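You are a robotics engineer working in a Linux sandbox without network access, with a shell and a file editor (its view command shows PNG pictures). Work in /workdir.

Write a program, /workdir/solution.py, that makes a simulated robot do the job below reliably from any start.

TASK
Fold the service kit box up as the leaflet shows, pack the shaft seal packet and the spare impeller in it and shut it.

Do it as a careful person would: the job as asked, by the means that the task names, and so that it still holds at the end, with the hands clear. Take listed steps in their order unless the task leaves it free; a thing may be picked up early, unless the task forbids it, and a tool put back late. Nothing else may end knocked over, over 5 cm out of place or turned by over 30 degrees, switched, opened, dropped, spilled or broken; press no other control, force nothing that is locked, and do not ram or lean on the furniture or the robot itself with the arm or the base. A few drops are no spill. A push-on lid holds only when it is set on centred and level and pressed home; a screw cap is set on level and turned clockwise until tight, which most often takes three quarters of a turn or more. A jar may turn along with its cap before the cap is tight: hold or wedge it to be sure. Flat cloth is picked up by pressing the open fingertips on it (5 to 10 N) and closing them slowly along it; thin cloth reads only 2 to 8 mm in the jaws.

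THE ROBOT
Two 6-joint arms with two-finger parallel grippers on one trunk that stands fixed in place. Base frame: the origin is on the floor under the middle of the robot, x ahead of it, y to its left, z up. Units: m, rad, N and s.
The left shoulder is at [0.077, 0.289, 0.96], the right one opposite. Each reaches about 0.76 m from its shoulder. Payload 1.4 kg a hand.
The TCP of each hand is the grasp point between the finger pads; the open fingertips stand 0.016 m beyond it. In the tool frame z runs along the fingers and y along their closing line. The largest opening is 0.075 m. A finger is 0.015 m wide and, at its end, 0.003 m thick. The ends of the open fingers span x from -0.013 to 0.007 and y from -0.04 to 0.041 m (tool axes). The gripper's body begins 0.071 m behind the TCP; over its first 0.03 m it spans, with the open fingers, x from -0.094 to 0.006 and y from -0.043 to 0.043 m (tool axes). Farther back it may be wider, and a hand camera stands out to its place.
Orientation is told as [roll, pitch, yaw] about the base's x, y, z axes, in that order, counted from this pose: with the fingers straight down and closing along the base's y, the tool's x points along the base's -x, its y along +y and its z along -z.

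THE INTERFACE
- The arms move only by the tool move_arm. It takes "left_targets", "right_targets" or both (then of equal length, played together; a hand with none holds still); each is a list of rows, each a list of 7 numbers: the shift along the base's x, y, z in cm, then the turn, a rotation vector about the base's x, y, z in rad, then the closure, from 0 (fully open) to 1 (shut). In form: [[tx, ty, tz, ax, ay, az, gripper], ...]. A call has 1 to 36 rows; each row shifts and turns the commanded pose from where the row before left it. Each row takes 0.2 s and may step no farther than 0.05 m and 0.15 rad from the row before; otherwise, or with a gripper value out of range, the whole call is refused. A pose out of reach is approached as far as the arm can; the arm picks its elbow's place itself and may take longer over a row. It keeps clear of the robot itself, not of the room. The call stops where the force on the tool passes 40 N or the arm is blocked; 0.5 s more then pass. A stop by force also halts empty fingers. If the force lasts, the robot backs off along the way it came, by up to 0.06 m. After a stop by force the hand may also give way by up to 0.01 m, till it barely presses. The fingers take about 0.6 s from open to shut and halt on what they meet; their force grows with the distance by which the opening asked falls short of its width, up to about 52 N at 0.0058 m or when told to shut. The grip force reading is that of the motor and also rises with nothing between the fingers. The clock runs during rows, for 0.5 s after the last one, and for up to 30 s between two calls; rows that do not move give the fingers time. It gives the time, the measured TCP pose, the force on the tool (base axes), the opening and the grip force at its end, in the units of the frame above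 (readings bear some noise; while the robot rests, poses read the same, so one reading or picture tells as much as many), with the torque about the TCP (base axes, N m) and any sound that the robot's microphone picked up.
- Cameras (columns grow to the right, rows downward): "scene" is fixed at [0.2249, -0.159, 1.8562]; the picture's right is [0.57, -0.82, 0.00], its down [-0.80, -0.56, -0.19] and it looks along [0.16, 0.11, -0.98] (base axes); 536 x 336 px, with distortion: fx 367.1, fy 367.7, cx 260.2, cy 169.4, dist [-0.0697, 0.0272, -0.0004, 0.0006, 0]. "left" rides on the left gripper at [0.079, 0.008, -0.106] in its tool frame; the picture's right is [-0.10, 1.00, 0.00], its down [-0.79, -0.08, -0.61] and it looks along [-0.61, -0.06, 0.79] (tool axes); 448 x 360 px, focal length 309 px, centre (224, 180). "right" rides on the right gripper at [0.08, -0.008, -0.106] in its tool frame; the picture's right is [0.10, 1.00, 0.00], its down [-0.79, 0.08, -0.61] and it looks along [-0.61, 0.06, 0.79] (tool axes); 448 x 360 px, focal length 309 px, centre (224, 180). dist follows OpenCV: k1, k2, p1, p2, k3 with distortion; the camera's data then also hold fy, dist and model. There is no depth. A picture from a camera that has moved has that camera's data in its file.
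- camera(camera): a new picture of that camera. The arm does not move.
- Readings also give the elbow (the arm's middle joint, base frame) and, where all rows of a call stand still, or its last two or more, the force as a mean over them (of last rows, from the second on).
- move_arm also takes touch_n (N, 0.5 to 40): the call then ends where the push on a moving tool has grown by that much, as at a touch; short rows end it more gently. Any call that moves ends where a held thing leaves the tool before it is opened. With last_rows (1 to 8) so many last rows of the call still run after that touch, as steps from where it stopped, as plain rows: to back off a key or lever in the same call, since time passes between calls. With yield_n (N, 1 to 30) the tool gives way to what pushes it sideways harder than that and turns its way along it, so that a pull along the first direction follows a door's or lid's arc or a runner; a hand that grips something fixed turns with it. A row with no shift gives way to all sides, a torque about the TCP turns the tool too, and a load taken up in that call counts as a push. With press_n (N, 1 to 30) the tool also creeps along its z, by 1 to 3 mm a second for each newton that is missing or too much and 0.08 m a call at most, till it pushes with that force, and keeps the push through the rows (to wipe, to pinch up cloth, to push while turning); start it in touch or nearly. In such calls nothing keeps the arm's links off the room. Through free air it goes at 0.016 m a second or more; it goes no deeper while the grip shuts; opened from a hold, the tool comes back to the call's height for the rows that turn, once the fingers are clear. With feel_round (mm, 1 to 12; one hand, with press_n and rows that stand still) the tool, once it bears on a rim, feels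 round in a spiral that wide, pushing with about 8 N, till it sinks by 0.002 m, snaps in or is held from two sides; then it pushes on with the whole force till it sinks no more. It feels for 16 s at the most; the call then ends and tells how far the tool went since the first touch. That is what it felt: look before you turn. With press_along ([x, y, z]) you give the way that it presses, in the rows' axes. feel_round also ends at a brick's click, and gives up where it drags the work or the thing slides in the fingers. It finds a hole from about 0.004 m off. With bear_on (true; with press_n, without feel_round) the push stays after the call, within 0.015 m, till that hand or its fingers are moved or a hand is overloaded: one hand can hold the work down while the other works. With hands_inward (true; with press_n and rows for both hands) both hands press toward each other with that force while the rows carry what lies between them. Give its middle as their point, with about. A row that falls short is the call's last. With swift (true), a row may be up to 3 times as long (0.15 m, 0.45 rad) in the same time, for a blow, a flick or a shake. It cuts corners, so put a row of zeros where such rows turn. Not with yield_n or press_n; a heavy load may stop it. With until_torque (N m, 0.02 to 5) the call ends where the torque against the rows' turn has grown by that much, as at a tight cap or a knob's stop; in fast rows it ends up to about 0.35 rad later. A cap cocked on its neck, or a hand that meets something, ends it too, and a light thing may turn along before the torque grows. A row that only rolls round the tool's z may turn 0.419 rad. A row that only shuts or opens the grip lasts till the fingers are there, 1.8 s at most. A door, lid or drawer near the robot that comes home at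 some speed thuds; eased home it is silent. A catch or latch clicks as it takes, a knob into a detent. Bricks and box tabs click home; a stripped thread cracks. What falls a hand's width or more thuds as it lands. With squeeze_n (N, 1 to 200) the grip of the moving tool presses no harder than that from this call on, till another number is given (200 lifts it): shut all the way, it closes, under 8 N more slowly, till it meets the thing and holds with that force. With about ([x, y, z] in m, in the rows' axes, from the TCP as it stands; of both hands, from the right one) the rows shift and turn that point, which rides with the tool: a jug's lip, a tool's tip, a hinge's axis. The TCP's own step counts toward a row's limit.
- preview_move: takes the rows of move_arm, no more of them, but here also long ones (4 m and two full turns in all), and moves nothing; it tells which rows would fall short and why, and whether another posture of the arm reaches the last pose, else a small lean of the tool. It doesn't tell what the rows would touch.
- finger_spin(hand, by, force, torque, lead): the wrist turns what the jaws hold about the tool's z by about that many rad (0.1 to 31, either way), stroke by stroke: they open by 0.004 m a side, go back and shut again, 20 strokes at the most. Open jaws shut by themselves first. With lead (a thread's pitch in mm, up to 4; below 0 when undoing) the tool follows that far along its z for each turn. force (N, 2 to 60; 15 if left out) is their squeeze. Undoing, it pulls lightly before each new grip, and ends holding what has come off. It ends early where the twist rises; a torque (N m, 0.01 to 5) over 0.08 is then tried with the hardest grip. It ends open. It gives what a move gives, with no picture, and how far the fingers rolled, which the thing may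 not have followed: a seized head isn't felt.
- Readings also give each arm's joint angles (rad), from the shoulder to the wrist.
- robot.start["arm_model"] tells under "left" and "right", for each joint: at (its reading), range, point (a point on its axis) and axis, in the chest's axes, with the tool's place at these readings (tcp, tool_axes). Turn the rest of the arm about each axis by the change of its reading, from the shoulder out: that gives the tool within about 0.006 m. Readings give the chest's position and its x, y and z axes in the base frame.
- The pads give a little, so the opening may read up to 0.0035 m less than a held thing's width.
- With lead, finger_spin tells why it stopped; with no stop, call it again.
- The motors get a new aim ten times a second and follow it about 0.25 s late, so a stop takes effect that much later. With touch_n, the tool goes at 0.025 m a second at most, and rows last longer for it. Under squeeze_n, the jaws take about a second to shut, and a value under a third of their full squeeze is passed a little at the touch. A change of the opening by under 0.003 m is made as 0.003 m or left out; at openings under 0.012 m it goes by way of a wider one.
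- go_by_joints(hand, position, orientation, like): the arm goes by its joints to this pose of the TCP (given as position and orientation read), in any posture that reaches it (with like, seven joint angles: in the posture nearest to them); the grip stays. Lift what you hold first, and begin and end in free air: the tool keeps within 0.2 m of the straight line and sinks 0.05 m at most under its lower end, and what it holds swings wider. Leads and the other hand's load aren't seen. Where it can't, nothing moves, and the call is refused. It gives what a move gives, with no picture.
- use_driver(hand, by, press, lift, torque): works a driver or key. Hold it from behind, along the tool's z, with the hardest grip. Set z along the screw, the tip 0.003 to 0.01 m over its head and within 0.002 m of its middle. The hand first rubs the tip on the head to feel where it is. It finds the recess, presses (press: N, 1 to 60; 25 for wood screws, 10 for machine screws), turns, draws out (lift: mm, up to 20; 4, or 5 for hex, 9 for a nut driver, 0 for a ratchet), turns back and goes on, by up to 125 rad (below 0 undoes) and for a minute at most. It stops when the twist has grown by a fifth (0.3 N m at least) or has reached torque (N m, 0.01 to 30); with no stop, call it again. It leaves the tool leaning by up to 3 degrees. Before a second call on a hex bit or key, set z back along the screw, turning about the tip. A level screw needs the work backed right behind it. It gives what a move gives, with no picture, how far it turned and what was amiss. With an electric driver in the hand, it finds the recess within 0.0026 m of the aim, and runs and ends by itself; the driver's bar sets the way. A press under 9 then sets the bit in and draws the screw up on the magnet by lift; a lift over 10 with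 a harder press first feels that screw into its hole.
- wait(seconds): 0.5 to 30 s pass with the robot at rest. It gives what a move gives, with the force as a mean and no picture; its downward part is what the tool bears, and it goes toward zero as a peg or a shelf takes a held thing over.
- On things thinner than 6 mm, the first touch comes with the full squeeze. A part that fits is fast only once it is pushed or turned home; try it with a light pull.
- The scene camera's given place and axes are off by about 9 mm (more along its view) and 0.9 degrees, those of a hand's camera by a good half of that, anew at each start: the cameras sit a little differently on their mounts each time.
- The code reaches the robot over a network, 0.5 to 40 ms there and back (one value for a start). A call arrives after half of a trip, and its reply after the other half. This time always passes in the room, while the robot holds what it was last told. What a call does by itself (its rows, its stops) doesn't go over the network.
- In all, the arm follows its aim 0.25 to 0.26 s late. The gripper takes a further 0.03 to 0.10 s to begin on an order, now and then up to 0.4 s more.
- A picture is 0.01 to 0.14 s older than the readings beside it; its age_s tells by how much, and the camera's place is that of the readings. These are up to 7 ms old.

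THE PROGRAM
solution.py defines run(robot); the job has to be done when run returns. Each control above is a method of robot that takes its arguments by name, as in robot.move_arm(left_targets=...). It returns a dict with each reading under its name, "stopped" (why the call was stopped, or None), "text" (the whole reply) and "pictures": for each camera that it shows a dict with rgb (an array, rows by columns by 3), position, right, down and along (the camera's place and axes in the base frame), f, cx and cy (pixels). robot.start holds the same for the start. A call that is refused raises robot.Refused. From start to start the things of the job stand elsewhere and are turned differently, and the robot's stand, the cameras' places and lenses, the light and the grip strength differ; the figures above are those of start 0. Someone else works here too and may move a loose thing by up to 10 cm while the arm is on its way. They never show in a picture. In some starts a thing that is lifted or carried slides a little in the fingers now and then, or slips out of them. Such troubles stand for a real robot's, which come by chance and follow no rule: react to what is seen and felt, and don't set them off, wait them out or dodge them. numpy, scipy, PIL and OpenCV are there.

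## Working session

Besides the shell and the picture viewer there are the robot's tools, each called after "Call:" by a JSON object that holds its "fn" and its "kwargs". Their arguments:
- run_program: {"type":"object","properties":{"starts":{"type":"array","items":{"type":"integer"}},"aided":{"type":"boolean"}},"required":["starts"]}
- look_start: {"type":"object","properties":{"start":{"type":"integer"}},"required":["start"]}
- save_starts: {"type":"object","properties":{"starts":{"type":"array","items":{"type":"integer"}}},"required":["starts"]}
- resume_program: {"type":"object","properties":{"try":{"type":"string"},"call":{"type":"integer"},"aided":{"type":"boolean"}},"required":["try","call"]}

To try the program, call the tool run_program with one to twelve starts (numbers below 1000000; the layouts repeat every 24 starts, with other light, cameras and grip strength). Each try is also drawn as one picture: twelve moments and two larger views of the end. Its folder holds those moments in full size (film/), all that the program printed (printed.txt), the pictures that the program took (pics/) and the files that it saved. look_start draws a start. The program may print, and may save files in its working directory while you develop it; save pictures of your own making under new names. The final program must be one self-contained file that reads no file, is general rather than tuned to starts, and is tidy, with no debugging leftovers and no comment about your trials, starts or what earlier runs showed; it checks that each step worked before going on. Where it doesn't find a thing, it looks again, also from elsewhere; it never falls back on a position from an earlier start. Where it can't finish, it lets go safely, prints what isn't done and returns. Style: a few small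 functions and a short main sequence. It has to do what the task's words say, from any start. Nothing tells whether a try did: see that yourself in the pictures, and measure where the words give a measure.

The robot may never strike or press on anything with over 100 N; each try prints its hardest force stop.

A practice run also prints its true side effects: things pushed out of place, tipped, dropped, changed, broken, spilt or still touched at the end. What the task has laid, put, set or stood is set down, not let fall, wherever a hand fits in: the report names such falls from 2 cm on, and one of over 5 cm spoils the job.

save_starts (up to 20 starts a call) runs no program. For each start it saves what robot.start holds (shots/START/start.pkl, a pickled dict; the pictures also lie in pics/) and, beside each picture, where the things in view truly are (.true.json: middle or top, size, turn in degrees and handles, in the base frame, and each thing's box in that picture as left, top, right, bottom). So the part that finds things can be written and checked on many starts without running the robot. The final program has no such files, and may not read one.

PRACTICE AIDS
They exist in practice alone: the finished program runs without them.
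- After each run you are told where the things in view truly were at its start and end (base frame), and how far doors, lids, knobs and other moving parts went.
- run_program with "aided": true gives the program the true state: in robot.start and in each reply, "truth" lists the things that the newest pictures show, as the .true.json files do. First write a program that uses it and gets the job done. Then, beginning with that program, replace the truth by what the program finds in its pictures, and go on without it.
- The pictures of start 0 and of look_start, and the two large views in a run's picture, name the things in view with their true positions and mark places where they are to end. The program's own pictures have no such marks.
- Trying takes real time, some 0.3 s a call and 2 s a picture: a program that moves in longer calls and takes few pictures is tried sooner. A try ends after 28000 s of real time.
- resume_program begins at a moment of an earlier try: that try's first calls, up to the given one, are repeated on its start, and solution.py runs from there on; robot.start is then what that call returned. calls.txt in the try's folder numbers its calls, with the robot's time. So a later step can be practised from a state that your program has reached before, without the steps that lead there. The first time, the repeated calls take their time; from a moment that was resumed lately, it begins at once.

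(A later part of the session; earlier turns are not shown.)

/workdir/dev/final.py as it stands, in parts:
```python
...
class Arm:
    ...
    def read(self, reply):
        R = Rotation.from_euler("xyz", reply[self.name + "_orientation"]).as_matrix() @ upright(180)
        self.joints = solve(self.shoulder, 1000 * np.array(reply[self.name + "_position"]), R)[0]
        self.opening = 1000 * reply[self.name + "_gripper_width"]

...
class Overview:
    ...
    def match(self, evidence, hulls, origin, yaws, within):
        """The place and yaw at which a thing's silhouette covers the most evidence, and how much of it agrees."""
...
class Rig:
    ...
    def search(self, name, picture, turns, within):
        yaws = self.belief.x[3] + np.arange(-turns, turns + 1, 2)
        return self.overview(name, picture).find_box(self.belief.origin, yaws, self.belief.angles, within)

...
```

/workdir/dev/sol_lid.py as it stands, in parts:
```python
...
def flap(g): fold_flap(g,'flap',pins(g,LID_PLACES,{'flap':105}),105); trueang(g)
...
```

```bash
cd /workdir; sed -n 1,401p dev/p3.py
```

```text
from p2 import *
from collections import namedtuple
from itertools import product
from scipy.spatial.distance import cdist

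# ---------------------------------------------------------------- choosing postures

# the force that holds the card down, how far a command may lead the hand, and the opening of shut, empty jaws
HOLD, MOST_GIVE, SHUT = 18, 118.0, 1.0
READY = {"left": vec(245, 420, 930), "right": vec(300, -330, 930)}


def rate(rig, name, tips, axes, force, opening=OPEN):
    """How well an arm follows each path (1 is comfortable, below 0 impossible), and where its balls pass.

    The robot's own guards watch the commanded posture, which a press leads far beyond the true one: both count.
    """
    shoulder = rig.arms[name].shoulder
    joints, margin = rig.joints_for(name, tips, axes)
    tcp, R, joint_axes, points = chain(shoulder, joints)
    lever = np.cross(joint_axes, (tcp + R @ TIP)[..., None, :] - points)
    lag = np.sum(lever * (force @ rig.axes.T)[..., None, :], -1) / STIFFNESS
    lag /= np.maximum(np.linalg.norm(np.sum(lever * lag[..., None], -2), axis=-1, keepdims=True) / MOST_GIVE, 1)
    margin = np.min([margin, 0.03 + np.minimum(joints + lag - JOINT_LOW, JOINT_HIGH - joints - lag).min(-1),
                     5 * (0.25 - np.abs(lag).max(-1))], 0)
    joints = np.concatenate([joints, joints + lag], -2)
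    balls = balls_of(shoulder, joints, np.tile(np.broadcast_to(opening, len(force)), 2)[:, None, None])
    camera = balls[..., :margin.shape[-1], 6, 2].min(-1) - TABLE - 45
    worst = np.min([margin.min(-1) / 0.15, rig.room(balls).min(-1) / 20, camera / 20], 0)
    return np.minimum(worst, 1) - 0.1 * np.abs(joints[..., 5]).max(-1), balls


def clearance(points, tips, axes, opening):
    """Distance from a hand in each pose to the nearest of the points."""
    local = np.einsum("...ki,...ij->...kj", points - tips[..., None, :], axes)
    x, y, back = local[..., 0], np.abs(local[..., 1]) - opening / 2, -local[..., 2]
    fingers = np.max([-back, x - 7, (-x - 6 - 1.1 * back) / 1.5, -x - 96, (y - 3 - 0.5 * back) / 1.1, y - 58], 0)
    return np.minimum(fingers, np.linalg.norm(local + TIP - BALLS[6], axis=-1) - 35).min(-1)


def postures(leans, step):
    """Tool axes with the fingers leaning in all directions and the camera on all sides, and their lean."""
    choices = list(product(leans, range(0, 360, step), range(0, 360, step)))
    return np.array([leaning(toward, lean) @ upright(side) for lean, toward, side in choices]), np.array(choices)[:, 0]


def level_postures(leans, step):
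    """Tool axes with both fingertips at one height, and their lean."""
    choices = list(product(leans, range(0, 360, step)))
    return np.array([leaning(side, lean) @ upright(side) for lean, side in choices]), np.abs(choices)[:, 0]


def panel_frame(rig, name, **angles):
    """Rotation and shift of a panel in the box frame, with some creases set to other angles."""
    values = [angles.get(n, rig.belief.angle(n)) for n in NAMES]
    rotations, shifts = fold_up(np.zeros(3), 0, values)[:2]
    return (rotations, shifts) if name is None else (rotations[NAMES.index(name)], shifts[NAMES.index(name)])


def raised_card(rig, *states, skip=None):
    """Outline points of the card that stand above the table, now and in the states to come."""
    points, kept = [], np.array(NAMES)[EDGE_PANEL] != skip
    for angles in ({},) + states:
        rotations, shifts = panel_frame(rig, None, **angles)
        points.append((np.einsum("nij,nj->ni", rotations[EDGE_PANEL], EDGE_POINT) + shifts[EDGE_PANEL])[kept][::3])
    points = np.concatenate(points)
    return np.r_[points[points[:, 2] > 12], [-1000 * Z]]


# ways for one hand to keep the box still: fingertip places, tool axes, costs, the downward force, and the jaws' opening
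Holds = namedtuple("Holds", "tips axes cost press opening")


def pins(rig, places, *states, opening=OPEN):
    """The fingertips press the card down: apart, they keep it from turning too; shut, they need less room."""
    axes, lean = level_postures(range(-36, 37, 12), 15) if opening == OPEN else postures((10, 22, 34), 30)
    tips, axes, lean = np.repeat(places, len(axes), 0), np.tile(axes, (len(places), 1, 1)), np.tile(lean, len(places))
    room = clearance(raised_card(rig, *states), tips, axes, opening)
    return Holds(tips + 6 * np.abs(axes[:, 2, :1]) * Z, axes, lean / 150 + np.maximum(1.5 - room / 6, 0), HOLD, opening)


def grips(rig, panels=("side+", "side-"), press=0, *states):
    """The jaws take a raised side wall or wing from above."""
    tips, axes, cost = [], [], []
    for panel in panels:
        card, flap = raised_card(rig, *states, skip=panel), FLAPS[panel]
        for slide, side, lean in product(np.linspace(-1.2, 1.2, 6) * flap.slides[-1], (90, 270), range(-30, 41, 10)):
            tips.append(flap.crease + slide * Y + (flap.length - 27) * Z)
            axes.append(leaning(side, -lean) @ upright(side))
            cost.append(abs(lean) / 150 + max(2 - clearance(card, tips[-1], axes[-1], 50) / 5, 0))
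    return Holds(np.array(tips), np.array(axes), np.array(cost), press, 0)


def hold_cost(rig, holds):
    """The holds' own costs, and those of pressing where the table does not back the card."""
    spread = holds.opening / 2 * holds.axes[:, :, 1]
    return holds.cost + holds.press / 300 * (rig.overhang(holds.tips + spread) + rig.overhang(holds.tips - spread))


def best_of(scores, places, count):
    """The highest scores in each neighbourhood of places."""
    group = np.unique(np.round(places / 20), axis=0, return_inverse=True)[1].ravel()
    order = np.argsort(-scores)
    return np.concatenate([order[group[order] == g][:count] for g in range(group.max() + 1)])


def gaps(postures, path):
    """For each posture of one arm, the least distance from it to the other arm along a path."""
    distance = cdist(postures.reshape(-1, 3), path.reshape(-1, 3)).reshape(len(postures), len(RADII), -1, len(RADII))
    return (distance.min(2) - RADII - RADII[:, None]).min((1, 2))


def share_out(rig, tips, axes, force, opening, cost, holds):
    """Pick the working hand and one of its paths, and the other hand's hold."""
    best, brace = (-np.inf,), force[1] * [-0.5, -0.5, 0]
    for name in HANDS:
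        work, a = rate(rig, name, tips, axes, force, opening)
        hold, b = rate(rig, other(name), holds.tips[:, None] + [0 * Z, 70 * Z, 0 * Z], np.stack([holds.axes] * 3, 1),
                       np.array([-holds.press * Z, 0 * Z, brace - holds.press * Z]),
                       vec(holds.opening, OPEN, holds.opening))
        work, hold = work - cost, hold - rig.vary(hold_cost(rig, holds))
        shortlist = best_of(hold, holds.tips, 30)
        for i in sorted(best_of(work, tips[:, 1], 20), key=lambda i: -work[i]):
            twist = np.abs(np.cross(tips[i] - holds.tips[shortlist, None], force)[..., 2]).max(-1) * (holds.opening > 0)
            total = work[i] + hold[shortlist] - np.maximum(twist - 75 - 3 * holds.opening, 0) / 200
            j, total = shortlist[total > best[0]], total[total > best[0]]
            if len(j):
                true, led = np.split(a[i], 2)
                gap = np.min([gaps(b[j, 0], true), gaps(b[j, 3], led), gaps(b[j, 5], led[1]) + 8], 0)
                total += np.interp(gap - 4 * min(rig.retries, 4), (-100, 23, 40), (-12.6, -0.3, 0))
                k = total.argmax()
                best = max(best, (total[k], name, i, j[k]))
    print("share", round(best[0], 2), end=" ")
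    return best[1:]


# ---------------------------------------------------------------- holding and moving the box

def lift_off(rig, name):
    """Let go and raise the hand."""
    arm = rig.arms[name]
    if arm.width == 0:
        rig.to(name, force=0 * Z)
        rig.jaws(name, min(arm.opening + 30, OPEN))
        rig.play(may_slip=True)
    rig.to(name, force=0 * Z)
    arm.point = TIP
    p = rig.at(name, commanded=True)[0]
    rig.to(name, p + max(np.clip(150 - p[2], 0, 30), 90 - p[2]) * Z, speed=100)


def withdraw(rig, *names):
    """Take the hands to their own sides."""
    for name in names:
        if np.linalg.norm(rig.arms[name].pose()[0] - READY[name]) > 25:
            lift_off(rig, name)
            rig.travel(name, rig.local(READY[name]), rig.axes.T @ leaning(0, 15) @ upright(180), width=OPEN)
            rig.play(may_slip=True)
        if name in rig.adrift:
            rig.resync(name)


def hover(rig, name, tip, axes, width=OPEN):
    rig.arms[name].point = TIP
    rig.travel(name, tip, axes, width)
    rig.stay(name)
    rig.play()


def peer(rig, place, distance, sides, hands=HANDS):
    """Hover near a place, with a camera on one of its sides and turned toward it. Returns the hand."""
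    choices = list(product(sides, (0, 12, 24)))
    tips = np.array([place + distance * heading(side) for side, _ in choices])
    axes = np.array([leaning(side, -lean) @ upright(side) for side, lean in choices])
    scores = []
    for name in hands:
        score, balls = rate(rig, name, tips[:, None], axes[:, None], np.zeros((1, 3)))
        gap = gaps(balls[:, 0], rig.arms[other(name)].balls())
        scores.append(score + np.minimum(gap / 10 - 3, 0) - np.array(choices)[:, 1] / 100)
    hand, i = np.unravel_index(rig.vary(np.array(scores)).argmax(), np.shape(scores))
    print("peer", hands[hand], round(scores[hand][i], 2), np.array(choices[i]))
    hover(rig, hands[hand], tips[i], axes[i])
    return hands[hand]


def approach(rig, name, tip, axes):
    """Hover at a place in the box frame and see exactly where the box is, from elsewhere if need be."""
    origin, inward = rig.origin, (rig.local(rig.arms[name].shoulder) - tip) * [1, 1, 0]
    for view in range(3):
        if view < 2:
            hover(rig, name, tip + view * (70 * Z + max(1 - 440 / np.linalg.norm(inward), 0) * inward), axes)
        else:
            peer(rig, vec(0, 30, 170), 60, range(0, 360, 30), (name,))
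        if rig.look(name) > 0.55:
            break
    else:
        raise Stuck("the box's outline is not to be seen")
    if np.linalg.norm(rig.origin - origin) > 35:
        raise Stuck("the box is not where it was")
    if view:
        hover(rig, name, tip, axes)


def take_hold(rig, name, holds, j):
    place = holds.tips[j]
    approach(rig, name, place + 80 * Z, holds.axes[j])
    if holds.opening == 0:
        rig.to(name, place + 45 * Z, width=50, speed=100)
        rig.to(name, place)
        rig.play()
        if not nip(rig, name, 25):
            raise Stuck("a wall was missed")
    else:
        rig.jaws(name, holds.opening)
        rig.to(name, place + 14 * Z, speed=100)
        rig.to(name, place, speed=25)
    rig.to(name, force=-min(holds.press, MOST_GIVE / rig.arms[name].give(Z)) * Z)
    rig.play()
    rig.debug("hold", name)


def find_box_again(rig):
    belief, turns = rig.belief, np.arange(-40, 41, 2)
    place, yaw, agrees = rig.overview("scene").find_box(belief.origin, belief.x[3] + turns, belief.angles, 160)
    print("again", place, yaw, round(agrees, 2))
    if agrees > 0.7 and np.linalg.norm((vec(*place[:2], yaw) - belief.pose) / POSE_SCALE) > 2:
        belief.place_box(place, yaw)
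        rig.use_box_frame()
    belief.loosen(6, 2)


def way_to(rig, pose):
    """The shift in the box frame and the turn that lead to a pose."""
    return rig.local(vec(*pose[:2], rig.origin[2])), pose[2] - rig.belief.x[3]


def slide_box(rig, pose, holds):
    """Take the box by a wall and slide it over the table to a pose, or as far toward it as one hand can go."""
    stages, best = [(0, 70), (0, 0), (0.5, 0), (1, 0), (1, 70)], (-np.inf,)
    for share, name in product((1, 0.7, 0.5, 0.3), HANDS):
        shift, twist = (share * part for part in way_to(rig, pose))
        tips = np.stack([holds.tips @ turn(Z, u * twist).T + u * shift + up * Z for u, up in stages], 1)
        axes = np.stack([turn(Z, u * twist) @ holds.axes for u, _ in stages], 1)
        score = rate(rig, name, tips, axes, np.zeros((5, 3)))[0] - rig.vary(holds.cost) + share / 2
        if score.max() > best[0]:
            best = score.max(), name, score.argmax(), shift, twist, tips
    _, name, j, shift, twist, tips = best
    print("slide", name, round(best[0], 2), holds.tips[j], shift, round(twist))
    take_hold(rig, name, holds, j)
    p0, R0 = rig.at(name)
    count = int(max(np.linalg.norm(tips[j, 3] - tips[j, 1]) / 10, abs(twist) / 3)) + 1
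    for u in np.arange(1, count + 1) / count:
        T = turn(Z, u * twist)
        rig.to(name, T @ holds.tips[j] + u * shift + 2 * Z, T @ holds.axes[j])
    rig.stay(name)
    rig.play()
    rig.debug("slid", name)
    p1, R1 = rig.at(name)
    turned = logm(R1 @ R0.T)[2] / DEG
    rig.belief.x[:2] += (rig.axes @ (p1 - turn(Z, turned) @ p0))[:2]
    rig.belief.x[3] += turned
    rig.belief.loosen(8, 4)
    rig.use_box_frame()
    lift_off(rig, name)
    rig.to(name, rig.at(name, commanded=True)[0] + 25 * Z, width=OPEN)
    rig.stay(name, 3)
    rig.play()
    rig.look(name)
    withdraw(rig, name)


DRAG_PLACES = np.array([[x, y, CARD] for x in (-60, 0, 60) for y in (-160, -105, -50, 0, 50, 105, 160, 240)]
                       + [[x, y, CARD] for x in (-112, 112) for y in (-50, 0, 50)])


def drag_blank(rig, pose, press=9):
    """Slide and turn the flat blank under the fingertips of both hands."""
    shift, twist = way_to(rig, pose)

    def moved(places, u):
        return places @ turn(Z, u * twist).T + u * shift

    stages = [(0, 70), (0, 0), (0.5, 0), (1, 0), (1, 70)]
    axes, lean = postures((5, 15, 25), 45)
    tips = np.stack([moved(DRAG_PLACES, u) + up * Z for u, up in stages], 1)
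    force = np.array([-press * Z * (up == 0) for _, up in stages])
    scores, balls, picks = [], [], []
    for name in HANDS:
        score, passed = rate(rig, name, np.repeat(tips[:, None], len(axes), 1),
                             np.broadcast_to(axes[:, None], (len(tips), len(axes), 5, 3, 3)), force, 0)
        picks.append((score - lean / 100).argmax(1))
        scores.append(rig.vary((score - lean / 100).max(1)) - rig.overhang(tips).max(1) / 8)
        balls.append(passed[np.arange(len(tips)), picks[-1]])
    apart = np.linalg.norm(balls[0][:, None, :, :, None] - balls[1][:, :, None], axis=-1)
    gap = (apart - RADII - RADII[:, None]).min((2, 3, 4))
    total = (scores[0][:, None] + scores[1] + np.minimum(gap / 12 - 3, 0)
             + np.minimum(cdist(DRAG_PLACES, DRAG_PLACES) / 300, 1))
    pair = np.unravel_index(total.argmax(), total.shape)
    print("drag", total[pair], DRAG_PLACES[list(pair)].ravel(), gap[pair])
    places = dict(zip(HANDS, DRAG_PLACES[list(pair)]))
    for name, i, pick in zip(HANDS, pair, picks):
        approach(rig, name, places[name] + 70 * Z, axes[pick[i]])
    for name, place in places.items():
        rig.to(name, place + 14 * Z, width=1)
        rig.to(name, place, speed=25)
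        rig.to(name, force=-press * Z)
    rig.play()
    before = np.array([rig.at(name)[0] for name in HANDS])
    count = int(max(np.linalg.norm(moved(p, 1) - p) for p in before) / 10) + 1
    for u in np.arange(1, count + 1) / count:
        for name, place in zip(HANDS, before):
            drag = 0.35 * press * unit(moved(place, u + 0.01) - moved(place, u) + 1e-9)
            rig.to(name, moved(place, u), force=drag - press * Z, speed=200)
    for name in HANDS:
        rig.stay(name, 2)
    rig.play()
    after = np.array([rig.at(name)[0] for name in HANDS])
    rig.debug(f"dragged {(after - moved(before, 1)).ravel()}")
    for name in HANDS:
        rig.to(name, force=-press * Z)
        rig.to(name, force=np.zeros(3))
        rig.to(name, rig.at(name, commanded=True)[0] + 70 * Z, speed=100)
        rig.to(name, width=OPEN)
        rig.stay(name, 4)
    rig.play()
    turned = bearing((after[0] - after[1]) @ turn(Z, bearing(before[0] - before[1])))
    rig.belief.place_box(rig.origin + rig.axes @ (after - before @ turn(Z, turned).T).mean(0), rig.belief.x[3] + turned)
    for name in HANDS:
        rig.look(name)
    withdraw(rig, *HANDS)


# ---------------------------------------------------------------- folding

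# where a point of the hand is to be, the tool axes, the jaws' opening, that point, the way it pushes, and its force
Station = namedtuple("Station", "place axes opening point normal force")


def team_up(rig, choices, route, cost, holds):
    """Hold the box with one hand and bring the other over the start of the best route. Returns hand and choice."""
    def above(station):
        place = station.place * [1, 1, 0] + max(80, station.place[2] + 40) * Z
        return station._replace(place=place, opening=OPEN, force=0 * Z)

    routes = [[above(r[0]), *r, above(r[-2])] for r in (route(*choice) for choice in choices)]
    tips = np.array([[s.place + s.axes @ (TIP - s.point) for s in r] for r in routes])
    axes = np.array([[s.axes for s in r] for r in routes])
    name, i, j = share_out(rig, tips, axes, np.array([s.force for s in routes[0]]),
                           np.array([s.opening for s in routes[0]]), rig.vary(cost), holds)
    print(name, choices[i], "hold", holds.tips[j], holds.axes[j, :, 2] * 10, holds.axes[j, :, 0] * 10)
    take_hold(rig, other(name), holds, j)
    rig.belief.loosen(2, 1.5)
    approach(rig, name, tips[i, 0], axes[i, 0])
    rig.vantage = tips[i, -1], axes[i, -1]
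    return name, choices[i]


def measure(rig, name, *panels):
    """Read the angles of creases in this hand's picture."""
    picture, belief = rig.picture(name), rig.belief
    expected = [belief.angle(panel) for panel in panels]
    belief.loosen(3, 1)
    for _ in range(2):
        for panel, angle in zip(panels, rig.overview(name, picture).find_angles(belief, panels)):
            belief.expect(panel, angle, 6)
        print("coarse", *map(belief.angle, panels), end=" ")
        if rig.look(name, picture) > 0.55:
            print("measure", *panels, *(round(belief.angle(panel)) for panel in panels))
            return
        for panel, angle in zip(panels, expected):
            belief.expect(panel, angle, 6)
        belief.place_box(*rig.search(name, picture, 12, 50)[:2])
    raise Stuck(f"the {panels[0]} is not to be seen")


def inspect(rig, name, panel, expected, least):
    """Check a crease from above the finished work, and withdraw both hands."""
    rig.belief.expect(panel, expected, 6)
    lift_off(rig, name)
    hover(rig, name, *rig.vantage)
    measure(rig, name, panel)
    withdraw(rig, name, other(name))
    if rig.belief.angle(panel) < least:
        raise Stuck(f"the {panel} does not stay folded")


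def review(rig, panel, *parallel):
    """Look along a crease and return its angle. Creases that run parallel to it may be read along with it."""
    R, t = panel_frame(rig, panel)
    _, _, axis, outline = PANELS[panel]
    middle, axis = R @ vec(*np.mean(outline, 0), 0) + t, R @ axis
    above = middle * [1, 1, 0] + 140 * Z
    if abs(axis[2]) > 0.7:
        name = peer(rig, above, 0, range(0, 360, 30))
    else:
        name = peer(rig, above, 125, bearing(axis) + vec(-15, 0, 15, 165, 180, 195))
    measure(rig, name, panel, *parallel)
    withdraw(rig, name, other(name))
    return rig.belief.angle(panel)
```

```bash
cd /workdir; sed -n 450,640p dev/p3.py
```

```text
# a point on its crease, the direction to its free edge, its length, the force that bends it there, the share of that
# force that it needs near upright, places along it, and the angle at which it rests
Flap = namedtuple("Flap", "crease out length bend share slides rest", defaults=[0])
FLAPS = {"flap": Flap(FLAP * Y, Y, 44.7, 4.2, 0.62, (-35, 0, 35)),
         "front": Flap(-END * Y, -Y, 109.2, 2.3, 1, (-12, 0, 12))}
for _m, _tag in ((1, "+"), (-1, "-")):
    FLAPS["side" + _tag] = Flap(_m * SIDE * X, _m * X, 53.5, 3.7, 1, (-40, -20, 0, 20, 40))
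    FLAPS["wing" + _tag] = Flap(_m * WING * X + 215 * Y, _m * X, 45.5, 4.2, 0.78, (-20, -8, 4))
EDGE_PUSH = 8.3


def carried(flap, along):
    """Whether a finger that ends this far from the crease is still at the flap's edge."""
    return along > max(0.72 * flap.length, flap.length - 21)


def hook_choices(flap):
    """Places along the crease, sides for the camera, leans and tilts, with their costs."""
    choices = list(product(flap.slides, (0, 180), range(-24, 25, 6), (-8, -18, -28)))
    return choices, [(lean / 35) ** 2 + abs(slide) / 300 + tilt / 100 for slide, _, lean, tilt in choices]


def hook_route(flap, angles, slide, side, lean, tilt):
    """The outer finger at the flat flap's edge, and then behind the flap at each of the angles."""
    crease, out, length, bend, share, _, rest = flap
    crease = crease + slide * np.abs(np.cross(out, Z)) + 6 * abs(np.sin(lean * DEG)) * Z
    axes = jaws_across(out, side, lean, -7)
    stations = [Station(crease + length * out, axes, OPEN, finger(out, axes, OPEN), -out, -3 * Z - EDGE_PUSH * out)]
    for angle in angles:
        now, opening = np.interp(angle, (70, 125), (-7, tilt)), np.interp(angle, (60, 100), (OPEN, 26))
        T, axes = turn(np.cross(out, Z), angle), jaws_across(out, side, lean, now)
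        overlap = np.interp(angle, (35, 55, 85, 100, 135), (11, 8, 13, 13, 9))
        place = T @ (length * out - CARD / 2 * Z - overlap * turn(np.cross(out, Z), max(90 - angle + now, 0)) @ out)
        place[2] = max(2, place[2] + CARD / 2)
        most = np.interp(angle, (35, 70, 85, 108), (1, share, share, 1))
        push = bend * np.clip((angle - rest) / (0.575 * rest + 10), 0, most)
        normal, force = T @ Z if angle < 50 else None, push * T @ (Z - np.interp(angle, (35, 70), (1, 0)) * out)
        stations.append(Station(crease + place, axes, opening, finger(out, axes, opening), normal, force))
    return stations


def lift_edge(rig, name, flap, edge, axes, effort):
    """Press a finger's pad against a flat flap's edge and carry the edge up by friction.

    Returns how far from the crease the finger ends: one that has slipped over the edge is much nearer.
    """
    holder, out = other(name), flap.out
    held, press = rig.arms[holder].force @ rig.axes, effort * min(EDGE_PUSH, 3.2 * flap.bend)
    rig.to(name, edge + 9 * out + 16 * Z, axes, speed=100)
    rig.stay(name)
    rig.to(name, edge + 9 * out, speed=25)
    rig.to(name, force=-4 * Z)
    rig.to(name, edge, force=-4 * Z - 6 * out, speed=15)
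    rig.to(holder, force=held + 2 * out)
    rig.stay(name, 2)
    rig.play()
    rig.debug("at edge", name)
    if (edge - rig.at(name)[0]) @ out > 14:
        rig.to(name, edge + 9 * out, force=0 * Z)
        rig.play()
        raise Stuck("a flap's edge was not felt")
    crease = rig.at(name)[0] * [1, 1, 0] + edge[2] * Z - flap.length * out
    rig.to(name, force=-2 * Z - press * out)
    rig.to(holder, force=held + (press - 4.5) * out)
    for angle in np.r_[0:18:2, 18:40:3]:
        T, up, inward = turn(np.cross(out, Z), angle), min(0.08 + angle / 16.5, 1), min(1.18 - angle / 90, 1)
        rig.to(name, crease + flap.length * T @ out, force=T @ (up * flap.bend * Z - inward * press * out))
    rig.stay(name, 2)
    rig.play()
    along, short = (rig.at(name)[0] - crease) @ T @ np.stack([out, -Z], 1)
    rig.debug(f"lifted {along:.0f} {short:.0f}", name)
    if carried(flap, along):
        if short > 7:
            rig.to(name, force=rig.arms[name].force @ rig.axes + min((short - 3) / 9, 1.3) * T @ Z)
            rig.play()
        rig.call("wait", seconds=2.5)
        rig.debug("dwelt", name)
    rig.to(name, force=np.zeros(3))
    rig.to(holder, force=held)
    rig.to(name, crease + (flap.length + 12) * out + 38 * Z)
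    return along


def lift_flap(rig, name, flap, choice):
    """Raise a flap's edge far enough for a finger to get behind it, and put the finger there."""
    edge, = hook_route(flap, (), *choice)
    rig.arms[name].point = edge.point
    if flap.rest > 8:
        rig.to(name, edge.place + 12 * flap.out + 75 * Z)
    else:
        _, side, lean, _ = choice
        for tilt, share, effort in ((-7, 0, 1.04), (-4, 0, 1.11), (-8, 1, 1.11), (-5, 1, 1.16), (-10, 0, 1.2)):
            axes = jaws_across(flap.out, side, lean - 6 * share * np.sign(lean), tilt)
            along = lift_edge(rig, name, flap, edge.place, axes, effort)
            if along > flap.length - 25:
                break
        if not carried(flap, along):
            raise Stuck("a flap could not be lifted")
    rig.to(name, edge.place + 12 * flap.out + 2 * Z, edge.axes)
    rig.play()
    rig.debug("released", name)


def bear_down(rig, name, station, depth):
    """Press ever harder till the finger has sunk by the given depth, and hold it there."""
    way = unit(station.force / np.linalg.norm(station.force) - Z)
    rig.to(name, force=8 * way)
    rig.stay(name, 3)
    rig.play()
    start, force, sunk = rig.at(name)[0], 8, 0
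    for _ in range(25):
        force = np.clip(force + np.clip((depth - sunk) / 4, -1, 1.5), 8, 20)
        rig.to(name, start + sunk * unit(station.force), force=force * way)
        rig.stay(name)
        rig.play()
        sunk = (rig.at(name)[0] - start) @ unit(station.force)
        rig.debug(f"bear {force:.1f} {sunk:.1f}", name)
        if sunk > depth - 1:
            break
    rig.to(name, force=(force - 3) * way)
    rig.stay(name, 15)
    rig.play()
    rig.debug("held", name)


def fold_flap(rig, panel, holds, over, least):
    """Lift a flap's edge, hook the finger behind it, carry it past upright and hold it till the crease has set."""
    children = [child for child in NAMES if PANELS[child][0] == panel]
    if rig.retries:
        for child in children:
            rig.belief.expect(child, rig.belief.angle(child), 18)
        if review(rig, panel) > least + 2:
            return
    flap = FLAPS[panel]._replace(rest=max(rig.belief.angle(panel), 0))
    choices, cost = hook_choices(flap)
    name, choice = team_up(rig, choices, lambda *c: hook_route(flap, (60, min(100, over), over), *c), cost, holds)
    lift_flap(rig, name, flap, choice)
    for child in children:
        rig.belief.expect(child, -28 if "ear" in child else 24, 10)
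    if panel.startswith(("side", "wing")):
        stations = hook_route(flap, np.linspace(15, 138, 13), *choice)[1:]
        sweep(rig, {name: slack_start(stations)}, 0, 0)
        bear_down(rig, name, stations[-1], (10.5 if "side" in panel else 5) + 4 * (flap.rest > 70))
    else:
        flap = flap._replace(length=min(flap.length, 97))
        stations = hook_route(flap, np.arange(over, 10, -11)[::-1], *choice)[1:]
        sweep(rig, {name: slack_start(stations)})
    back_off(rig, name, stations[5:])
    inspect(rig, name, panel, set_after(over), least)


BASE_PLACES = np.array([[x, y, CARD] for x in range(-40, 41, 20) for y in range(-60, 61, 20)])
LID_PLACES = np.array([[x, y, CARD] for x in range(-60, 61, 20) for y in (165, 185, 205, 220, 235)])
WING_HOLDS = np.array([[x, y, CARD] for x in (10, -10, -30) for y in (197, 215, 233)])


def nip(rig, name, squeeze=20):
    """Shut the jaws and tell whether they hold a single sheet of card."""
    rig.jaws(name, 0)
    rig.play(squeeze_n=squeeze)
    rig.debug("nipped", name)
    return 1 < rig.arms[name].opening < 4.5


def fold_ear(rig, m, n, holds):
    """Take an ear by its upper edge, swing it in past square and hold it till its crease has set."""
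    wall, panel = "side" + "+-"[m < 0], ("front" if n < 0 else "back") + " ear" + "+-"[m < 0]

    def route(side, lean, early, count=5):
        # with the camera ahead, a leaning finger has to keep its back off the side wall
        stations, spot = [], vec(126, EAR + 37, CARD / 2) + max(lean, 0) * (side == 0) * vec(0.2, 0.35, 0)
        for k, angle in enumerate(np.linspace(rig.belief.angle(panel) + early, 148, count)):
            R, t = panel_frame(rig, panel, **{panel: angle, wall: min(rig.belief.angle(wall), 88)})
            toward = bearing(n * R[:, 1])
            stations.append(Station(R @ (spot * [m, n, 1]) + t, leaning(toward, lean) @ upright(toward + side),
                                    0 if k else 60, TIP, None, 0 * Z))
        return stations

    if rig.retries and review(rig, panel) > 85:
        return
    choices = [choice for choice in product((0, 180), range(-24, 25, 6), (8, 22)) if choice[0] or choice[1] <= 12]
    name, choice = team_up(rig, choices, route, [(lean / 40) ** 2 + early / 200 for _, lean, early in choices], holds)
    first, *stations = route(*choice, 18)
    rig.to(name, first.place + 25 * Z, first.axes, width=66)
    rig.to(name, first.place)
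    rig.play()
    if not nip(rig, name):
        raise Stuck("the " + panel + " was missed")
    for s in stations:
        rig.to(name, s.place, s.axes, 0.7 * Z)
    sweep(rig, {name: [stations[-1]._replace(force=0.7 * Z)] * 3}, 30)
```

```bash
cd /workdir; tail -22 runs/137_start2042/log.txt | cut -c1-230; echo; awk '/== flap/{f=1} f' runs/137_start1403/log.txt | cut -c1-200 | head -50 | grep -v swept
```

```text
    raise setback
  File "/workdir/dev/p6.py", line 244, in attempt
    return step(rig, *arguments)
  File "/workdir/dev/p6.py", line 161, in fold_wing
    fold_flap(rig, panel, holds, 152, 84)
    ~~~~~~~~~^^^^^^^^^^^^^^^^^^^^^^^^^^^^
  File "/workdir/dev/p3.py", line 586, in fold_flap
    lift_flap(rig, name, flap, choice)
    ~~~~~~~~~^^^^^^^^^^^^^^^^^^^^^^^^^
  File "/workdir/dev/p3.py", line 543, in lift_flap
    along = lift_edge(rig, name, flap, edge.place, axes, effort)
  File "/workdir/dev/p3.py", line 518, in lift_edge
    rig.play()
    ~~~~~~~~^^
  File "/workdir/dev/p2.py", line 110, in play
    return self.after_stop(reply["stopped"], may_slip)
           ~~~~~~~~~~~~~~~^^^^^^^^^^^^^^^^^^^^^^^^^^^^
  File "/workdir/dev/p2.py", line 133, in after_stop
    raise Stuck("a move was cut short: " + why)
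p1.Stuck: a move was cut short: stopped in row 21 (left hand): the arm was blocked (hand on something outside); the commanded pose is now the measured one

658 failed l:83,231,7 P0,-0,-0 w75.0 g0 r:-50,193,40 P0,0,-0 w74.9 g0 box[565 -64 742] 28 t0 be-=87 s-=91 fe-=90 fl=74 fr=90 be+=87 tp=81 s+=89 fe+=90 in=98 | est[557.1 -56.3 744.3  28.5] s-=89 s+=90 fe-=89 fe+=90 be-=89 be+=89 fr

381 == flap box[430 -46 742] 36 t0 s+=89 be+=87 s-=90 fr=90 be-=87 tp=86 fe+=90 fe-=90 in=93 fl=81 | est[420.  -34.9 744.5  37.9] s-=90 s+=90 fe-=90 fe+=90 be-=90 be+=88 fr=88 tp=90 in=90 fl=81
bring wing- [420.  -34.9  37.9] [495.9 -64.8  35.9]
see packet scene [ 535.6 -280.1] 4 0.89
see impeller scene [ 574.1 -184. ] 0 1.0
slide right 1.36 [-86.5  -9.6  26.5] [ 41.6 -70.2   0. ] -2
look right 0.94 [-1.5 -0.2  0.1]
387 nipped r:-88,-9,23 P0,-0,1 w2.3 g28
388 hold r:-88,-9,23 P0,-0,1 w2.3 g27
389 slid r:-47,-78,27 P0,-0,0 w2.3 g28 box[504 -77 745] 35 t0
look right 0.96 [-1.7 -0.   0.2]
share 1.67 right (-20, 0, -6, -28) hold [ 80. 185.   3.] [  0.   0. -10.] [-7.1  7.1  0. ]
look left 0.92 [-0.1  0.2 -0. ]
396 hold l:77,188,-3 P1,-1,-17 w74.5 g0 box[504 -77 742] 35 t0
look right 0.72 [ 1.6  1.9 -0.7]
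399 at edge r:-125,191,1 P6,1,-5 w74.9 g0
400 lifted 6 -50 r:-53,192,43 P0,-0,0 w74.9 g0
401 at edge r:-131,192,1 P7,1,-5 w74.9 g0
402 lifted 4 -45 r:-61,193,38 P0,-0,0 w74.9 g0
403 at edge r:-136,191,1 P7,0,-5 w74.9 g1
404 lifted 3 -54 r:-59,194,45 P-1,-1,2 w74.9 g0
405 at edge r:-124,192,1 P5,0,-4 w74.9 g0
   ! 406 ['right hand out of reach, approached as far as the arm can: row 3 (row 3: the arm would meet the other arm; short by 0.009 m and 0.017 rad)']
406 SETBACK a move fell short l:69,186,-3 P-4,-0,-18 w74.5 g0
again [492.7 -70.7 740. ] 33.895163178527724 0.9
peer right 0.85 [270.   0.]
coarse 0.0 look right 0.77 [-1.   0.   0.8]
measure wing- 1
share 1.72 right (-8, 0, -12, -28) hold [ 80. 185.   3.] [  0.   0. -10.] [-7.1  7.1  0. ]
look left 0.92 [-0.8 -0.5  0. ]
416 hold l:80,185,-3 P1,-1,-18 w74.5 g0
look right 0.87 [ 0.7  1.7 -0.5]
419 at edge r:-124,204,2 P6,1,-6 w74.9 g0
420 lifted 8 -54 r:-51,205,48 P0,-0,-0 w74.9 g0
421 at edge r:-124,204,2 P6,1,-4 w74.9 g0
   ! 422 ['right hand out of reach, approached as far as the arm can: row 3 (row 3: the arm would meet the other arm; short by 0.01 m and 0.017 rad)']
422 SETBACK a move fell short l:74,183,-3 P-3,-0,-18 w74.5 g0
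again [492.1 -72.9 740. ] 34.244196224493884 0.9
peer left 0.87 [90. 12.]
coarse 0.0 look left 0.97 [ 1.  -0.1  0.5]
measure wing- -1
share 1.63 right (-20, 0, -6, -28) hold [ 80.  220.    6.5] [ 1.5 -5.7 -8.1] [-2.1  7.8 -5.9]
look left 0.92 [-0.6 -2.6 -0.2]
432 hold l:76,222,2 P1,-0,-16 w74.5 g0
look right 0.82 [ 1.   1.5 -0.2]
435 at edge r:-124,193,1 P6,0,-3 w74.9 g0
436 lifted 6 -54 r:-49,195,46 P0,-0,-0 w74.9 g0
437 at edge r:-123,192,1 P6,1,-4 w74.9 g0
438 lifted 7 -46 r:-54,194,40 P2,-0,-1 w74.9 g0 w-=3
439 at edge r:-123,191,1 P6,0,-4 w74.9 g0
   ! 440 ['stopped in row 21 (left hand): the arm was blocked (hand on something outside); the commanded pose is now the measured one']
```

```bash
cd /workdir; cat > dev/t80.py <<'E'
import re,glob,sys
for d in sorted(glob.glob('/workdir/runs/1[23]*_start*/log.txt')):
    run=int(d.split('/')[-2].split('_')[0])
    if run<int(sys.argv[1]): continue
    t=open(d).read()
    m=re.search(r'== flap(.*?)(== wm[^\n]*|$)',t,re.S)
    if not m: continue
    seg=m.group(1); out=[]
    box=re.findall(r'box\[\s*(-?\d+)\s+(-?\d+)\s+\d+\] (-?\d+)',seg)
    for l in seg.split('\n'):
        k=re.match(r'share (\S+) (\w+) \((.*?)\) hold \[\s*(\S+)\s+(\S+)',l)
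        if k: out.append(f"| {k[2][0]}({k[3].replace(' ','')}) h{k[4]}{k[5]}")
        k=re.search(r'at edge \w:(-?\d+),(-?\d+),(-?\d+)',l)
        if k: out.append(f"z{k[3]}")
        k=re.search(r'lifted (-?\d+)',l)
        if k: out.append(f"L{k[1]}")
        if '   ! ' in l: out.append('!')
    e=m.group(2); w=re.findall(r'w-=(\d+)',e)
    print(d.split('/')[-2][:3],d.split('start')[1][:4],box[-1] if box else '',' '.join(out)[:150],'=>',w)
E
python dev/t80.py 128 | tr -d "'" | cut -c1-200
```

```text
130 1218 (485, -11, 37) | r(-20,0,-6,-28) h80.220. z1 L42 ! | r(-8,0,-12,-28) h80.220. z2 L42 | r(4,0,-18,-28) h80.220. => [94, 90]
130 1219 (541, -26, 31) | r(-20,0,-6,-28) h80.205. z-0 L44 | r(-8,0,0,-28) h80.235. => [94, 90]
130 1220 (557, -54, 29) | r(-8,0,-6,-28) h80.235. z-0 ! | r(-8,0,-6,-28) h80.235. | r(-20,0,-6,-28) h60.235. => [92, 95]
130 1221 (482, 6, 39) | r(-20,0,-6,-28) h80.220. z-0 L43 | r(-8,0,-12,-28) h80.205. => [89, 90]
130 1222 (477, -7, 34) | r(-8,0,-12,-28) h80.220. z0 L0 z1 L42 | r(-8,0,-12,-28) h80.205. | r(4,0,-18,-28) h80.220. | r(4,0,-18,-18) h80.220. => [95, 85]
130 1223 (557, -50, 30) | r(-8,0,-6,-28) h80.220. z1 L44 => [91, 90]
130 1224 (490, -11, 38) | r(-8,0,-6,-28) h80.205. z2 L43 | r(4,0,-12,-28) h80.185. => [94, 90]
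130 1226 (563, -60, 28) | r(-8,0,-6,-28) h80.235. z-1 ! | r(-8,0,-6,-28) h80.235. z-1 L20 | r(-20,0,-6,-28) h60.235. => [92, 90]
130 1228 (492, -2, 37) | r(-20,0,-6,-28) h80.220. z0 L44 => [91, 90]
130 1231 (550, -9, 33) | r(-20,0,-6,-28) h80.205. z-1 L42 | r(4,0,-12,-28) h80.220. => [99, 89]
130 1235 (469, -65, 39) | r(-20,0,-6,-28) h80.205. z2 ! | r(-20,0,-6,-28) h80.205. z3 ! | r(-8,0,-6,-28) h80.220. z2 ! | r(-8,0,-6,-18) h80.220. => [94, 86]
130 1240 (491, 10, 42) | r(-20,0,-6,-28) h80.220. z-1 L43 => [88, 90]
131 1300 (495, 6, 38) | r(-20,0,0,-28) h80.220. z-1 L46 | r(-8,0,-12,-28) h80.220. z1 L43 => [93, 90]
131 1301 (489, -7, 39) | r(-20,0,-6,-28) h80.220. z1 L43 => [95, 90]
131 1302 (503, 6, 37) | r(-20,0,0,-28) h80.220. z1 L46 | r(4,180,0,-28) h80.205. z2 L46 ! ! | r(-8,0,0,-18) h80.220. z1 L45 | r(-8,0,-6,-18) h60.205. z1 L45 => [98, 87]
131 1303 (559, -5, 35) | r(-20,0,-6,-28) h80.205. z-1 L42 => [91, 90]
131 1304 (519, 15, 37) | r(-20,0,-6,-28) h80.220. z-0 L45 | r(-8,0,-12,-28) h80.220. | r(4,0,-18,-28) h80.220. z0 L44 => [93, 90]
131 1305 (483, -10, 38) | r(-20,0,-6,-28) h80.220. z2 L44 => [90, 90]
131 1306 (523, 10, 34) | r(-8,0,-12,-28) h80.220. z-0 L1 z0 L16 z1 L33 ! => [53, 105]
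131 1307 (480, -71, 38) | r(-8,0,-6,-28) h80.185. z3 ! | r(-8,0,-6,-28) h80.185. z3 ! | r(4,0,-18,-28) h60.220. z3 L37 => [90, 90]
131 1308 (507, 2, 37) | r(-20,0,0,-28) h80.220. z1 L46 | r(-8,0,-12,-28) h80.220. z2 L44 => [93, 90]
131 1309 (483, 2, 40) | r(-20,0,-6,-28) h80.220. z1 L43 => [93, 90]
131 1310 (484, 6, 38) | r(-20,0,0,-28) h80.220. z-0 L46 | r(-8,0,-12,-28) h80.220. z1 L43 => [91, 90]
131 1311 (550, -51, 31) | r(-8,0,-6,-28) h80.220. z-0 L44 => [91, 90]
132 1312 (492, 12, 42) | r(-20,0,-6,-28) h80.220. z-1 L44 => [90, 90]
132 1313 (491, 0, 39) | r(-20,0,-6,-28) h80.220. z-1 L7 z-0 L43 => [88, 90]
132 1314 (484, -12, 37) | r(-20,0,-6,-28) h80.220. z1 L9 z1 L4 z1 L4 z0 L2 z1 L7 | r(-8,180,0,-28) h80.185. z2 L7 z2 L5 z2 L10 z2 L5 ! | r(4,0,-18,-28) h80.220. z3 L45 => [94, 90]
132 1315 (546, -58, 29) | r(-8,0,-6,-28) h80.220. z-0 L10 z-0 L6 z-0 L43 => [92, 90]
132 1316 (566, -54, 30) | r(-20,0,-6,-28) h80.220. z-0 ! | r(-8,0,-6,-28) h80.235. z-0 L8 z-0 L6 z-0 ! | r(-20,0,-6,-28) h80.220. z-0 L45 => [93, 90]
132 1317 (484, 6, 39) | r(-20,0,-6,-28) h80.220. z-0 L46 | r(-8,0,-12,-28) h80.205. => [90, 89]
132 1318 (487, -1, 38) | r(-20,0,-6,-28) h80.220. z-7 L7 z-3 L8 z-6 L6 z-4 L6 z-7 L8 | r(-8,180,0,-28) h80.185. ! | r(4,0,-18,-28) h80.220. z-4 L13 z1 L45 => [90, 90]
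132 1319 (546, -60, 31) | r(4,0,-12,-28) h80.205. z-0 L8 z-0 L43 => [91, 90]
132 1320 (487, -10, 38) | r(-20,0,0,-28) h60.220. z1 L44 => [91, 90]
132 1321 (491, -7, 38) | r(-20,0,-6,-28) h80.220. z-0 L45 => [90, 111]
132 1322 (558, -63, 28) | r(-20,0,-6,-28) h80.220. z-1 ! | r(-8,0,-6,-28) h80.235. z-1 L40 => [91, 95]
132 1323 (497, 4, 39) | r(-20,0,-6,-28) h80.220. z0 L7 z0 L44 => [87, 90]
135 1400 (514, 20, 36) | r(-20,0,-12,-28) h80.220. z-0 L10 z-0 L29 | r(-8,180,0,-28) h80.185. => [98, 97]
135 1403 (506, -83, 33) | r(-20,0,-6,-28) h80.185. z1 ! | r(-8,0,-12,-28) h80.185. z1 L44 => [94, 89]
135 1406 (488, 13, 39) | r(-20,0,-6,-28) h80.220. z1 L8 z1 L3 z1 L44 => [92, 90]
135 1407 (555, -46, 30) | r(-8,0,-6,-28) h80.235. z-1 L7 z-1 ! | r(-8,0,-6,-28) h80.235. => [92, 89]
135 1409 (485, 0, 39) | r(-20,0,-6,-28) h80.220. z-0 L6 z-0 L3 z-0 L43 => [90, 100]
135 1412 (562, -55, 29) | r(-20,0,-6,-28) h80.220. z1 ! | r(-20,0,-6,-28) h80.220. z2 L8 z1 ! | r(-20,0,-6,-28) h80.220. z1 L44 => [93, 90]
135 1415 (558, -49, 30) | r(-8,0,-6,-28) h80.220. z-0 L46 | r(-8,0,-6,-28) h80.220. => [93, 95]
135 1418 (564, -62, 28) | r(-20,0,-6,-28) h80.220. z-1 ! | r(-20,0,-6,-28) h80.220. z-0 ! | r(-20,0,-6,-28) h80.220. z0 L7 z-0 ! | r(-20,0,-12,-8) h80.220. z0 L43 => [99, 91]
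135 1421 (483, -4, 39) | r(-20,0,-6,-28) h80.220. z0 L11 z0 L42 => [90, 90]
135 2019 (498, 5, 39) | r(-20,0,-6,-28) h80.220. z-1 L7 z-1 L3 z-1 L43 => [91, 90]
135 2023 (560, -2, 36) | r(4,0,-12,-28) h80.205. z0 L10 z-0 L44 => [94, 89]
135 2025 (486, -10, 38) | r(-20,0,-6,-28) h80.220. z1 L9 z0 L6 z1 L45 => [91, 90]
137 1400 (515, 17, 37) | r(-8,0,-12,-28) h80.220. z-1 L10 z-1 L28 | r(-8,180,0,-28) h80.185. => [92, 93]
137 1403 (507, -76, 35) | r(-20,0,-6,-28) h80.185. z1 L6 z1 L4 z1 L3 z1 ! | r(-8,0,-12,-28) h80.185. z2 L8 z2 ! | r(-20,0,-6,-28) h80.220. z1 L6 z1 L7 z1 ! | r(-20,0,-12,-8)  => [96, 88]
137 1406 (484, 7, 38) | r(-20,0,-6,-28) h80.220. z1 L7 z1 L2 z1 L44 => [91, 90]
137 1409 (489, 0, 39) | r(-20,0,-6,-28) h80.220. z0 L6 z0 L3 z0 L44 => [90, 90]
137 2040 (488, -11, 37) | r(-20,0,0,-28) h60.220. z2 L45 => [92, 90]
137 2041 (492, -8, 38) | r(-20,0,-6,-28) h80.220. z-1 L8 z-1 L33 => [84, 90]
137 2042 (565, -64, 28) | r(-8,0,-6,-28) h80.235. z-0 ! | r(-8,0,-6,-28) h80.235. z0 ! | r(-20,0,-6,-28) h80.220. z-0 L9 z-0 ! | r(-20,0,-12,-8) h80.235. z0 ! | r(-20,0,-12,- => []
137 2043 (495, 4, 40) | r(-20,0,-6,-28) h80.220. z1 L4 z0 L3 z1 L44 => [91, 106]
137 2044 (497, -1, 38) | r(-20,0,-6,-28) h80.220. z0 L8 z-0 L4 z-0 L4 z-0 L3 z1 L7 | r(-8,180,0,-28) h80.185. z1 L7 z1 L5 z1 L8 z1 L45 => [95, 95]
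137 2045 (488, -8, 39) | r(-20,0,-6,-28) h80.220. z2 L10 z1 L5 z1 L9 z1 L43 => [87, 90]
137 2046 (502, 10, 38) | r(-20,0,-6,-28) h80.220. z-1 L10 z-1 L27 | r(4,180,0,-28) h80.185. => [95, 87]
137 2047 (560, -12, 34) | r(4,0,-18,-28) h80.205. z1 L14 z0 L28 | r(-8,0,0,-28) h80.235. => [91, 90]
```

```bash
cd /workdir; sed -n 85,140p dev/p2.py; awk '/== flap/{f=1} /== wm/{f=0} f' runs/137_start2041/log.txt | cut -c1-170 | tail -26
```

```text
        card = self.belief.outline()[::5]
        card = card[card[:, 2] > TABLE + 20]
        gaps = cdist(balls.reshape(-1, 3), np.r_[fixed, card]) - np.r_[RADII, RADII, np.zeros(len(card))]
        room = np.concatenate([gaps.min(1).reshape(balls.shape[:-1]) - RADII, balls[..., 2] - RADII - TABLE - 50,
                               self.room(balls)[..., None],
                               300 * np.minimum(joints - JOINT_LOW, JOINT_HIGH - joints)], -1)
        wanted = np.minimum(np.minimum(room[0, 0], room[0, -1]) - 3, 35)
        bulge = BULGES[(np.maximum(wanted - room, 0).max(1).sum(1) + 15 * np.linalg.norm(BULGES, axis=1)).argmin()]
        tcp, axes = chain(arm.shoulder, path(bulge, 24))[:2]
        pace = np.maximum(np.linalg.norm(np.diff(tcp, axis=0), axis=1) / 42,
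                          np.linalg.norm(logm(axes[1:] @ axes[:-1].swapaxes(1, 2)), axis=1) / 0.125)
        for tcp, axes in zip(*chain(arm.shoulder, path(bulge, int(24 * pace.max()) + 1)[1:])[:2]):
            arm.reach(tcp + axes @ arm.point, axes, np.zeros(3), arm.width if width is None else width)

    def play(self, may_slip=False, **options):
        """Send what is queued. With `may_slip`, the hands go on to their goals when card slides out of the jaws."""
        moving = {name: arm for name, arm in self.arms.items() if arm.rows}
        count = max((len(arm.rows) for arm in moving.values()), default=0)
        for name, arm in moving.items():
            self.stay(name, count - len(arm.rows))
        for first in range(0, count, 36):
            parts = {name: arm.rows[first:first + 36] for name, arm in moving.items()}
            targets = {name + "_targets": [row for row, _ in part] for name, part in parts.items()}
            reply = self.call("move_arm", **targets, **options)
            if reply["stopped"]:
                return self.after_stop(reply["stopped"], may_slip)
            for hand, row, metres in FELL_SHORT.findall(reply["text"]):
                self.adrift.add(hand)
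                rest = [r[:6] for arm in moving.values() for r, _ in arm.rows[first + int(row):]]
                if float(metres) > 0.02 or np.any(rest):
                    for name, arm in moving.items():
                        arm.rewind(([arm.done] + [state for _, state in parts[name]])[int(row) - (name == hand)])
                    raise Stuck("a move fell short")
            for name, arm in moving.items():
                arm.done = parts[name][-1][1]
        for arm in moving.values():
            arm.rows = []

    def after_stop(self, why, may_slip):
        self.jolts += "force on the tool" in why
        resumed = may_slip and ("held thing" in why or "force on the tool" in why and self.jolts < 3)
        for name, arm in self.arms.items():
            goal, force = self.at(name, commanded=True), arm.force @ self.axes
            arm.rest()
            self.adrift.add(name)
            if resumed:
                self.to(name, *goal, force)
        if not resumed:
            raise Stuck("a move was cut short: " + why)
        self.play(may_slip)

    def resync(self, name):
        """In free air, make the commanded pose a known one again."""
        arm = self.arms[name]
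        tcp, R = chain(arm.shoulder, arm.joints)[:2]
        orientation = Rotation.from_matrix(R @ upright(180).T).as_euler("xyz")
look left 0.76 [ 1.2 -2.2  0.1]
410 hold l:83,220,1 P-1,-0,-17 w74.9 g0 box[492  -8 742] 38 t0
look right 0.88 [-0.4 -0.9 -0.2]
413 at edge r:-124,190,-1 P6,1,-3 w74.9 g0
414 lifted 8 -51 r:-53,192,45 P1,-1,1 w74.9 g0
415 at edge r:-124,191,-1 P5,1,-4 w74.9 g0
416 lifted 33 -4 r:-102,190,25 P6,-1,2 w74.9 g0 w-=4
417 dwelt r:-56,190,36 P1,-0,0 w74.9 g0
418 released r:-139,193,2 P0,1,-1 w74.9 g0
419 swept [-125.   195.     2.6] [0. 0. 0.] r:-126,193,1 P0,0,0 w74.9 g0
420 swept [-122.5  195.     9.3] [0.1 0.  0.2] r:-123,192,6 P6,0,3 w74.9 g0 w-=9
421 swept [-118.6  195.    16.5] [0.4 0.  0.6] r:-121,191,13 P6,0,2 w74.9 g1 w-=17
422 swept [-113.7  195.    24.4] [1.  0.  1.3] r:-120,192,18 P6,-0,3 w74.9 g1 w-=20 w+=1
423 swept [-107.7  195.    30.9] [1.8 0.3 1.7] r:-116,191,27 P6,0,3 w74.9 g0 w-=33
424 swept [-100.5  195.    33.4] [2.1 0.6 1.4] r:-103,192,36 P6,1,1 w67.6 g2 w-=58 w+=0
425 swept [-92.2 195.   34.6] [0.3 0.8 0.3] r:-72,193,43 P4,1,1 w56.9 g2 w-=100
426 swept [-85.3 195.   34.5] [-1.1  0.7 -0.8] r:-69,195,43 P3,1,-1 w45.8 g1 w-=106
427 swept [-79.5 195.   34.6] [-1.9  0.6 -1.4] r:-71,196,40 P3,1,-3 w31.2 g1
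428 swept [-73.5 195.   34.4] [-1.5  0.7 -0.9] r:-78,195,30 P2,1,-2 w25.5 g1 w-=100
429 swept [-67.4 195.   33.4] [-0.5  0.7  0. ] r:-78,195,26 P4,1,-4 w25.7 g1
430 swept [-61.3 195.   31.3] [0.6 0.8 1. ] r:-74,194,24 P6,2,-4 w25.7 g2 w-=110
431 swept [-55.9 195.   27.7] [1.6 0.9 2. ] r:-67,193,20 P5,1,-2 w25.7 g2 w-=128
431 held r:-67,193,20 P5,1,-2 w25.7 g2
434 held r:-64,193,14 P0,-1,-3 w25.5 g0 w-=146
coarse 90.0 look right 0.95 [0.9 0.1 0.1]
measure wing- 90
```

```bash
cd /workdir/dev; ls -la --time-style=+%H:%M p3*.py final*.py | awk '{print $6,$7}' | tr '\n' ';'; echo; for f in p3_1[23]*.py; do echo "#### $f"; sed -n '/^def lift_edge/,/^def bear_down/p' $f | md5sum; done
```

```text
21:39 final.py;17:54 final_126.py;20:24 final_133.py;21:39 final_136.py;21:08 p3.py;06:31 p3_071.py;06:46 p3_073.py;15:58 p3_119.py;16:38 p3_121.py;16:53 p3_123.py;17:27 p3_124.py;18:56 p3_129.py;19:34 p3_130.py;19:59 p3_131.py;20:00 p3_132.py;20:24 p3_133.py;21:39 p3_136.py;03:36 p3_old.py;04:06 p3_pinch.py;04:40 p3_pump.py;04:13 p3_two.py;
#### p3_121.py
8f60086e2615c93b5dcb07a5ea298120  -
#### p3_123.py
8f60086e2615c93b5dcb07a5ea298120  -
#### p3_124.py
6d058a51c99b95356b67124a33232f41  -
#### p3_129.py
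05fdc342b6cb1878f65ca5e4e9dd1cce  -
#### p3_130.py
05fdc342b6cb1878f65ca5e4e9dd1cce  -
#### p3_131.py
05fdc342b6cb1878f65ca5e4e9dd1cce  -
#### p3_132.py
c797030fc13fb731bc6c8540096c87a2  -
#### p3_133.py
c797030fc13fb731bc6c8540096c87a2  -
#### p3_136.py
2ae072dc7946e67f86b3c1809fcfe08d  -
```

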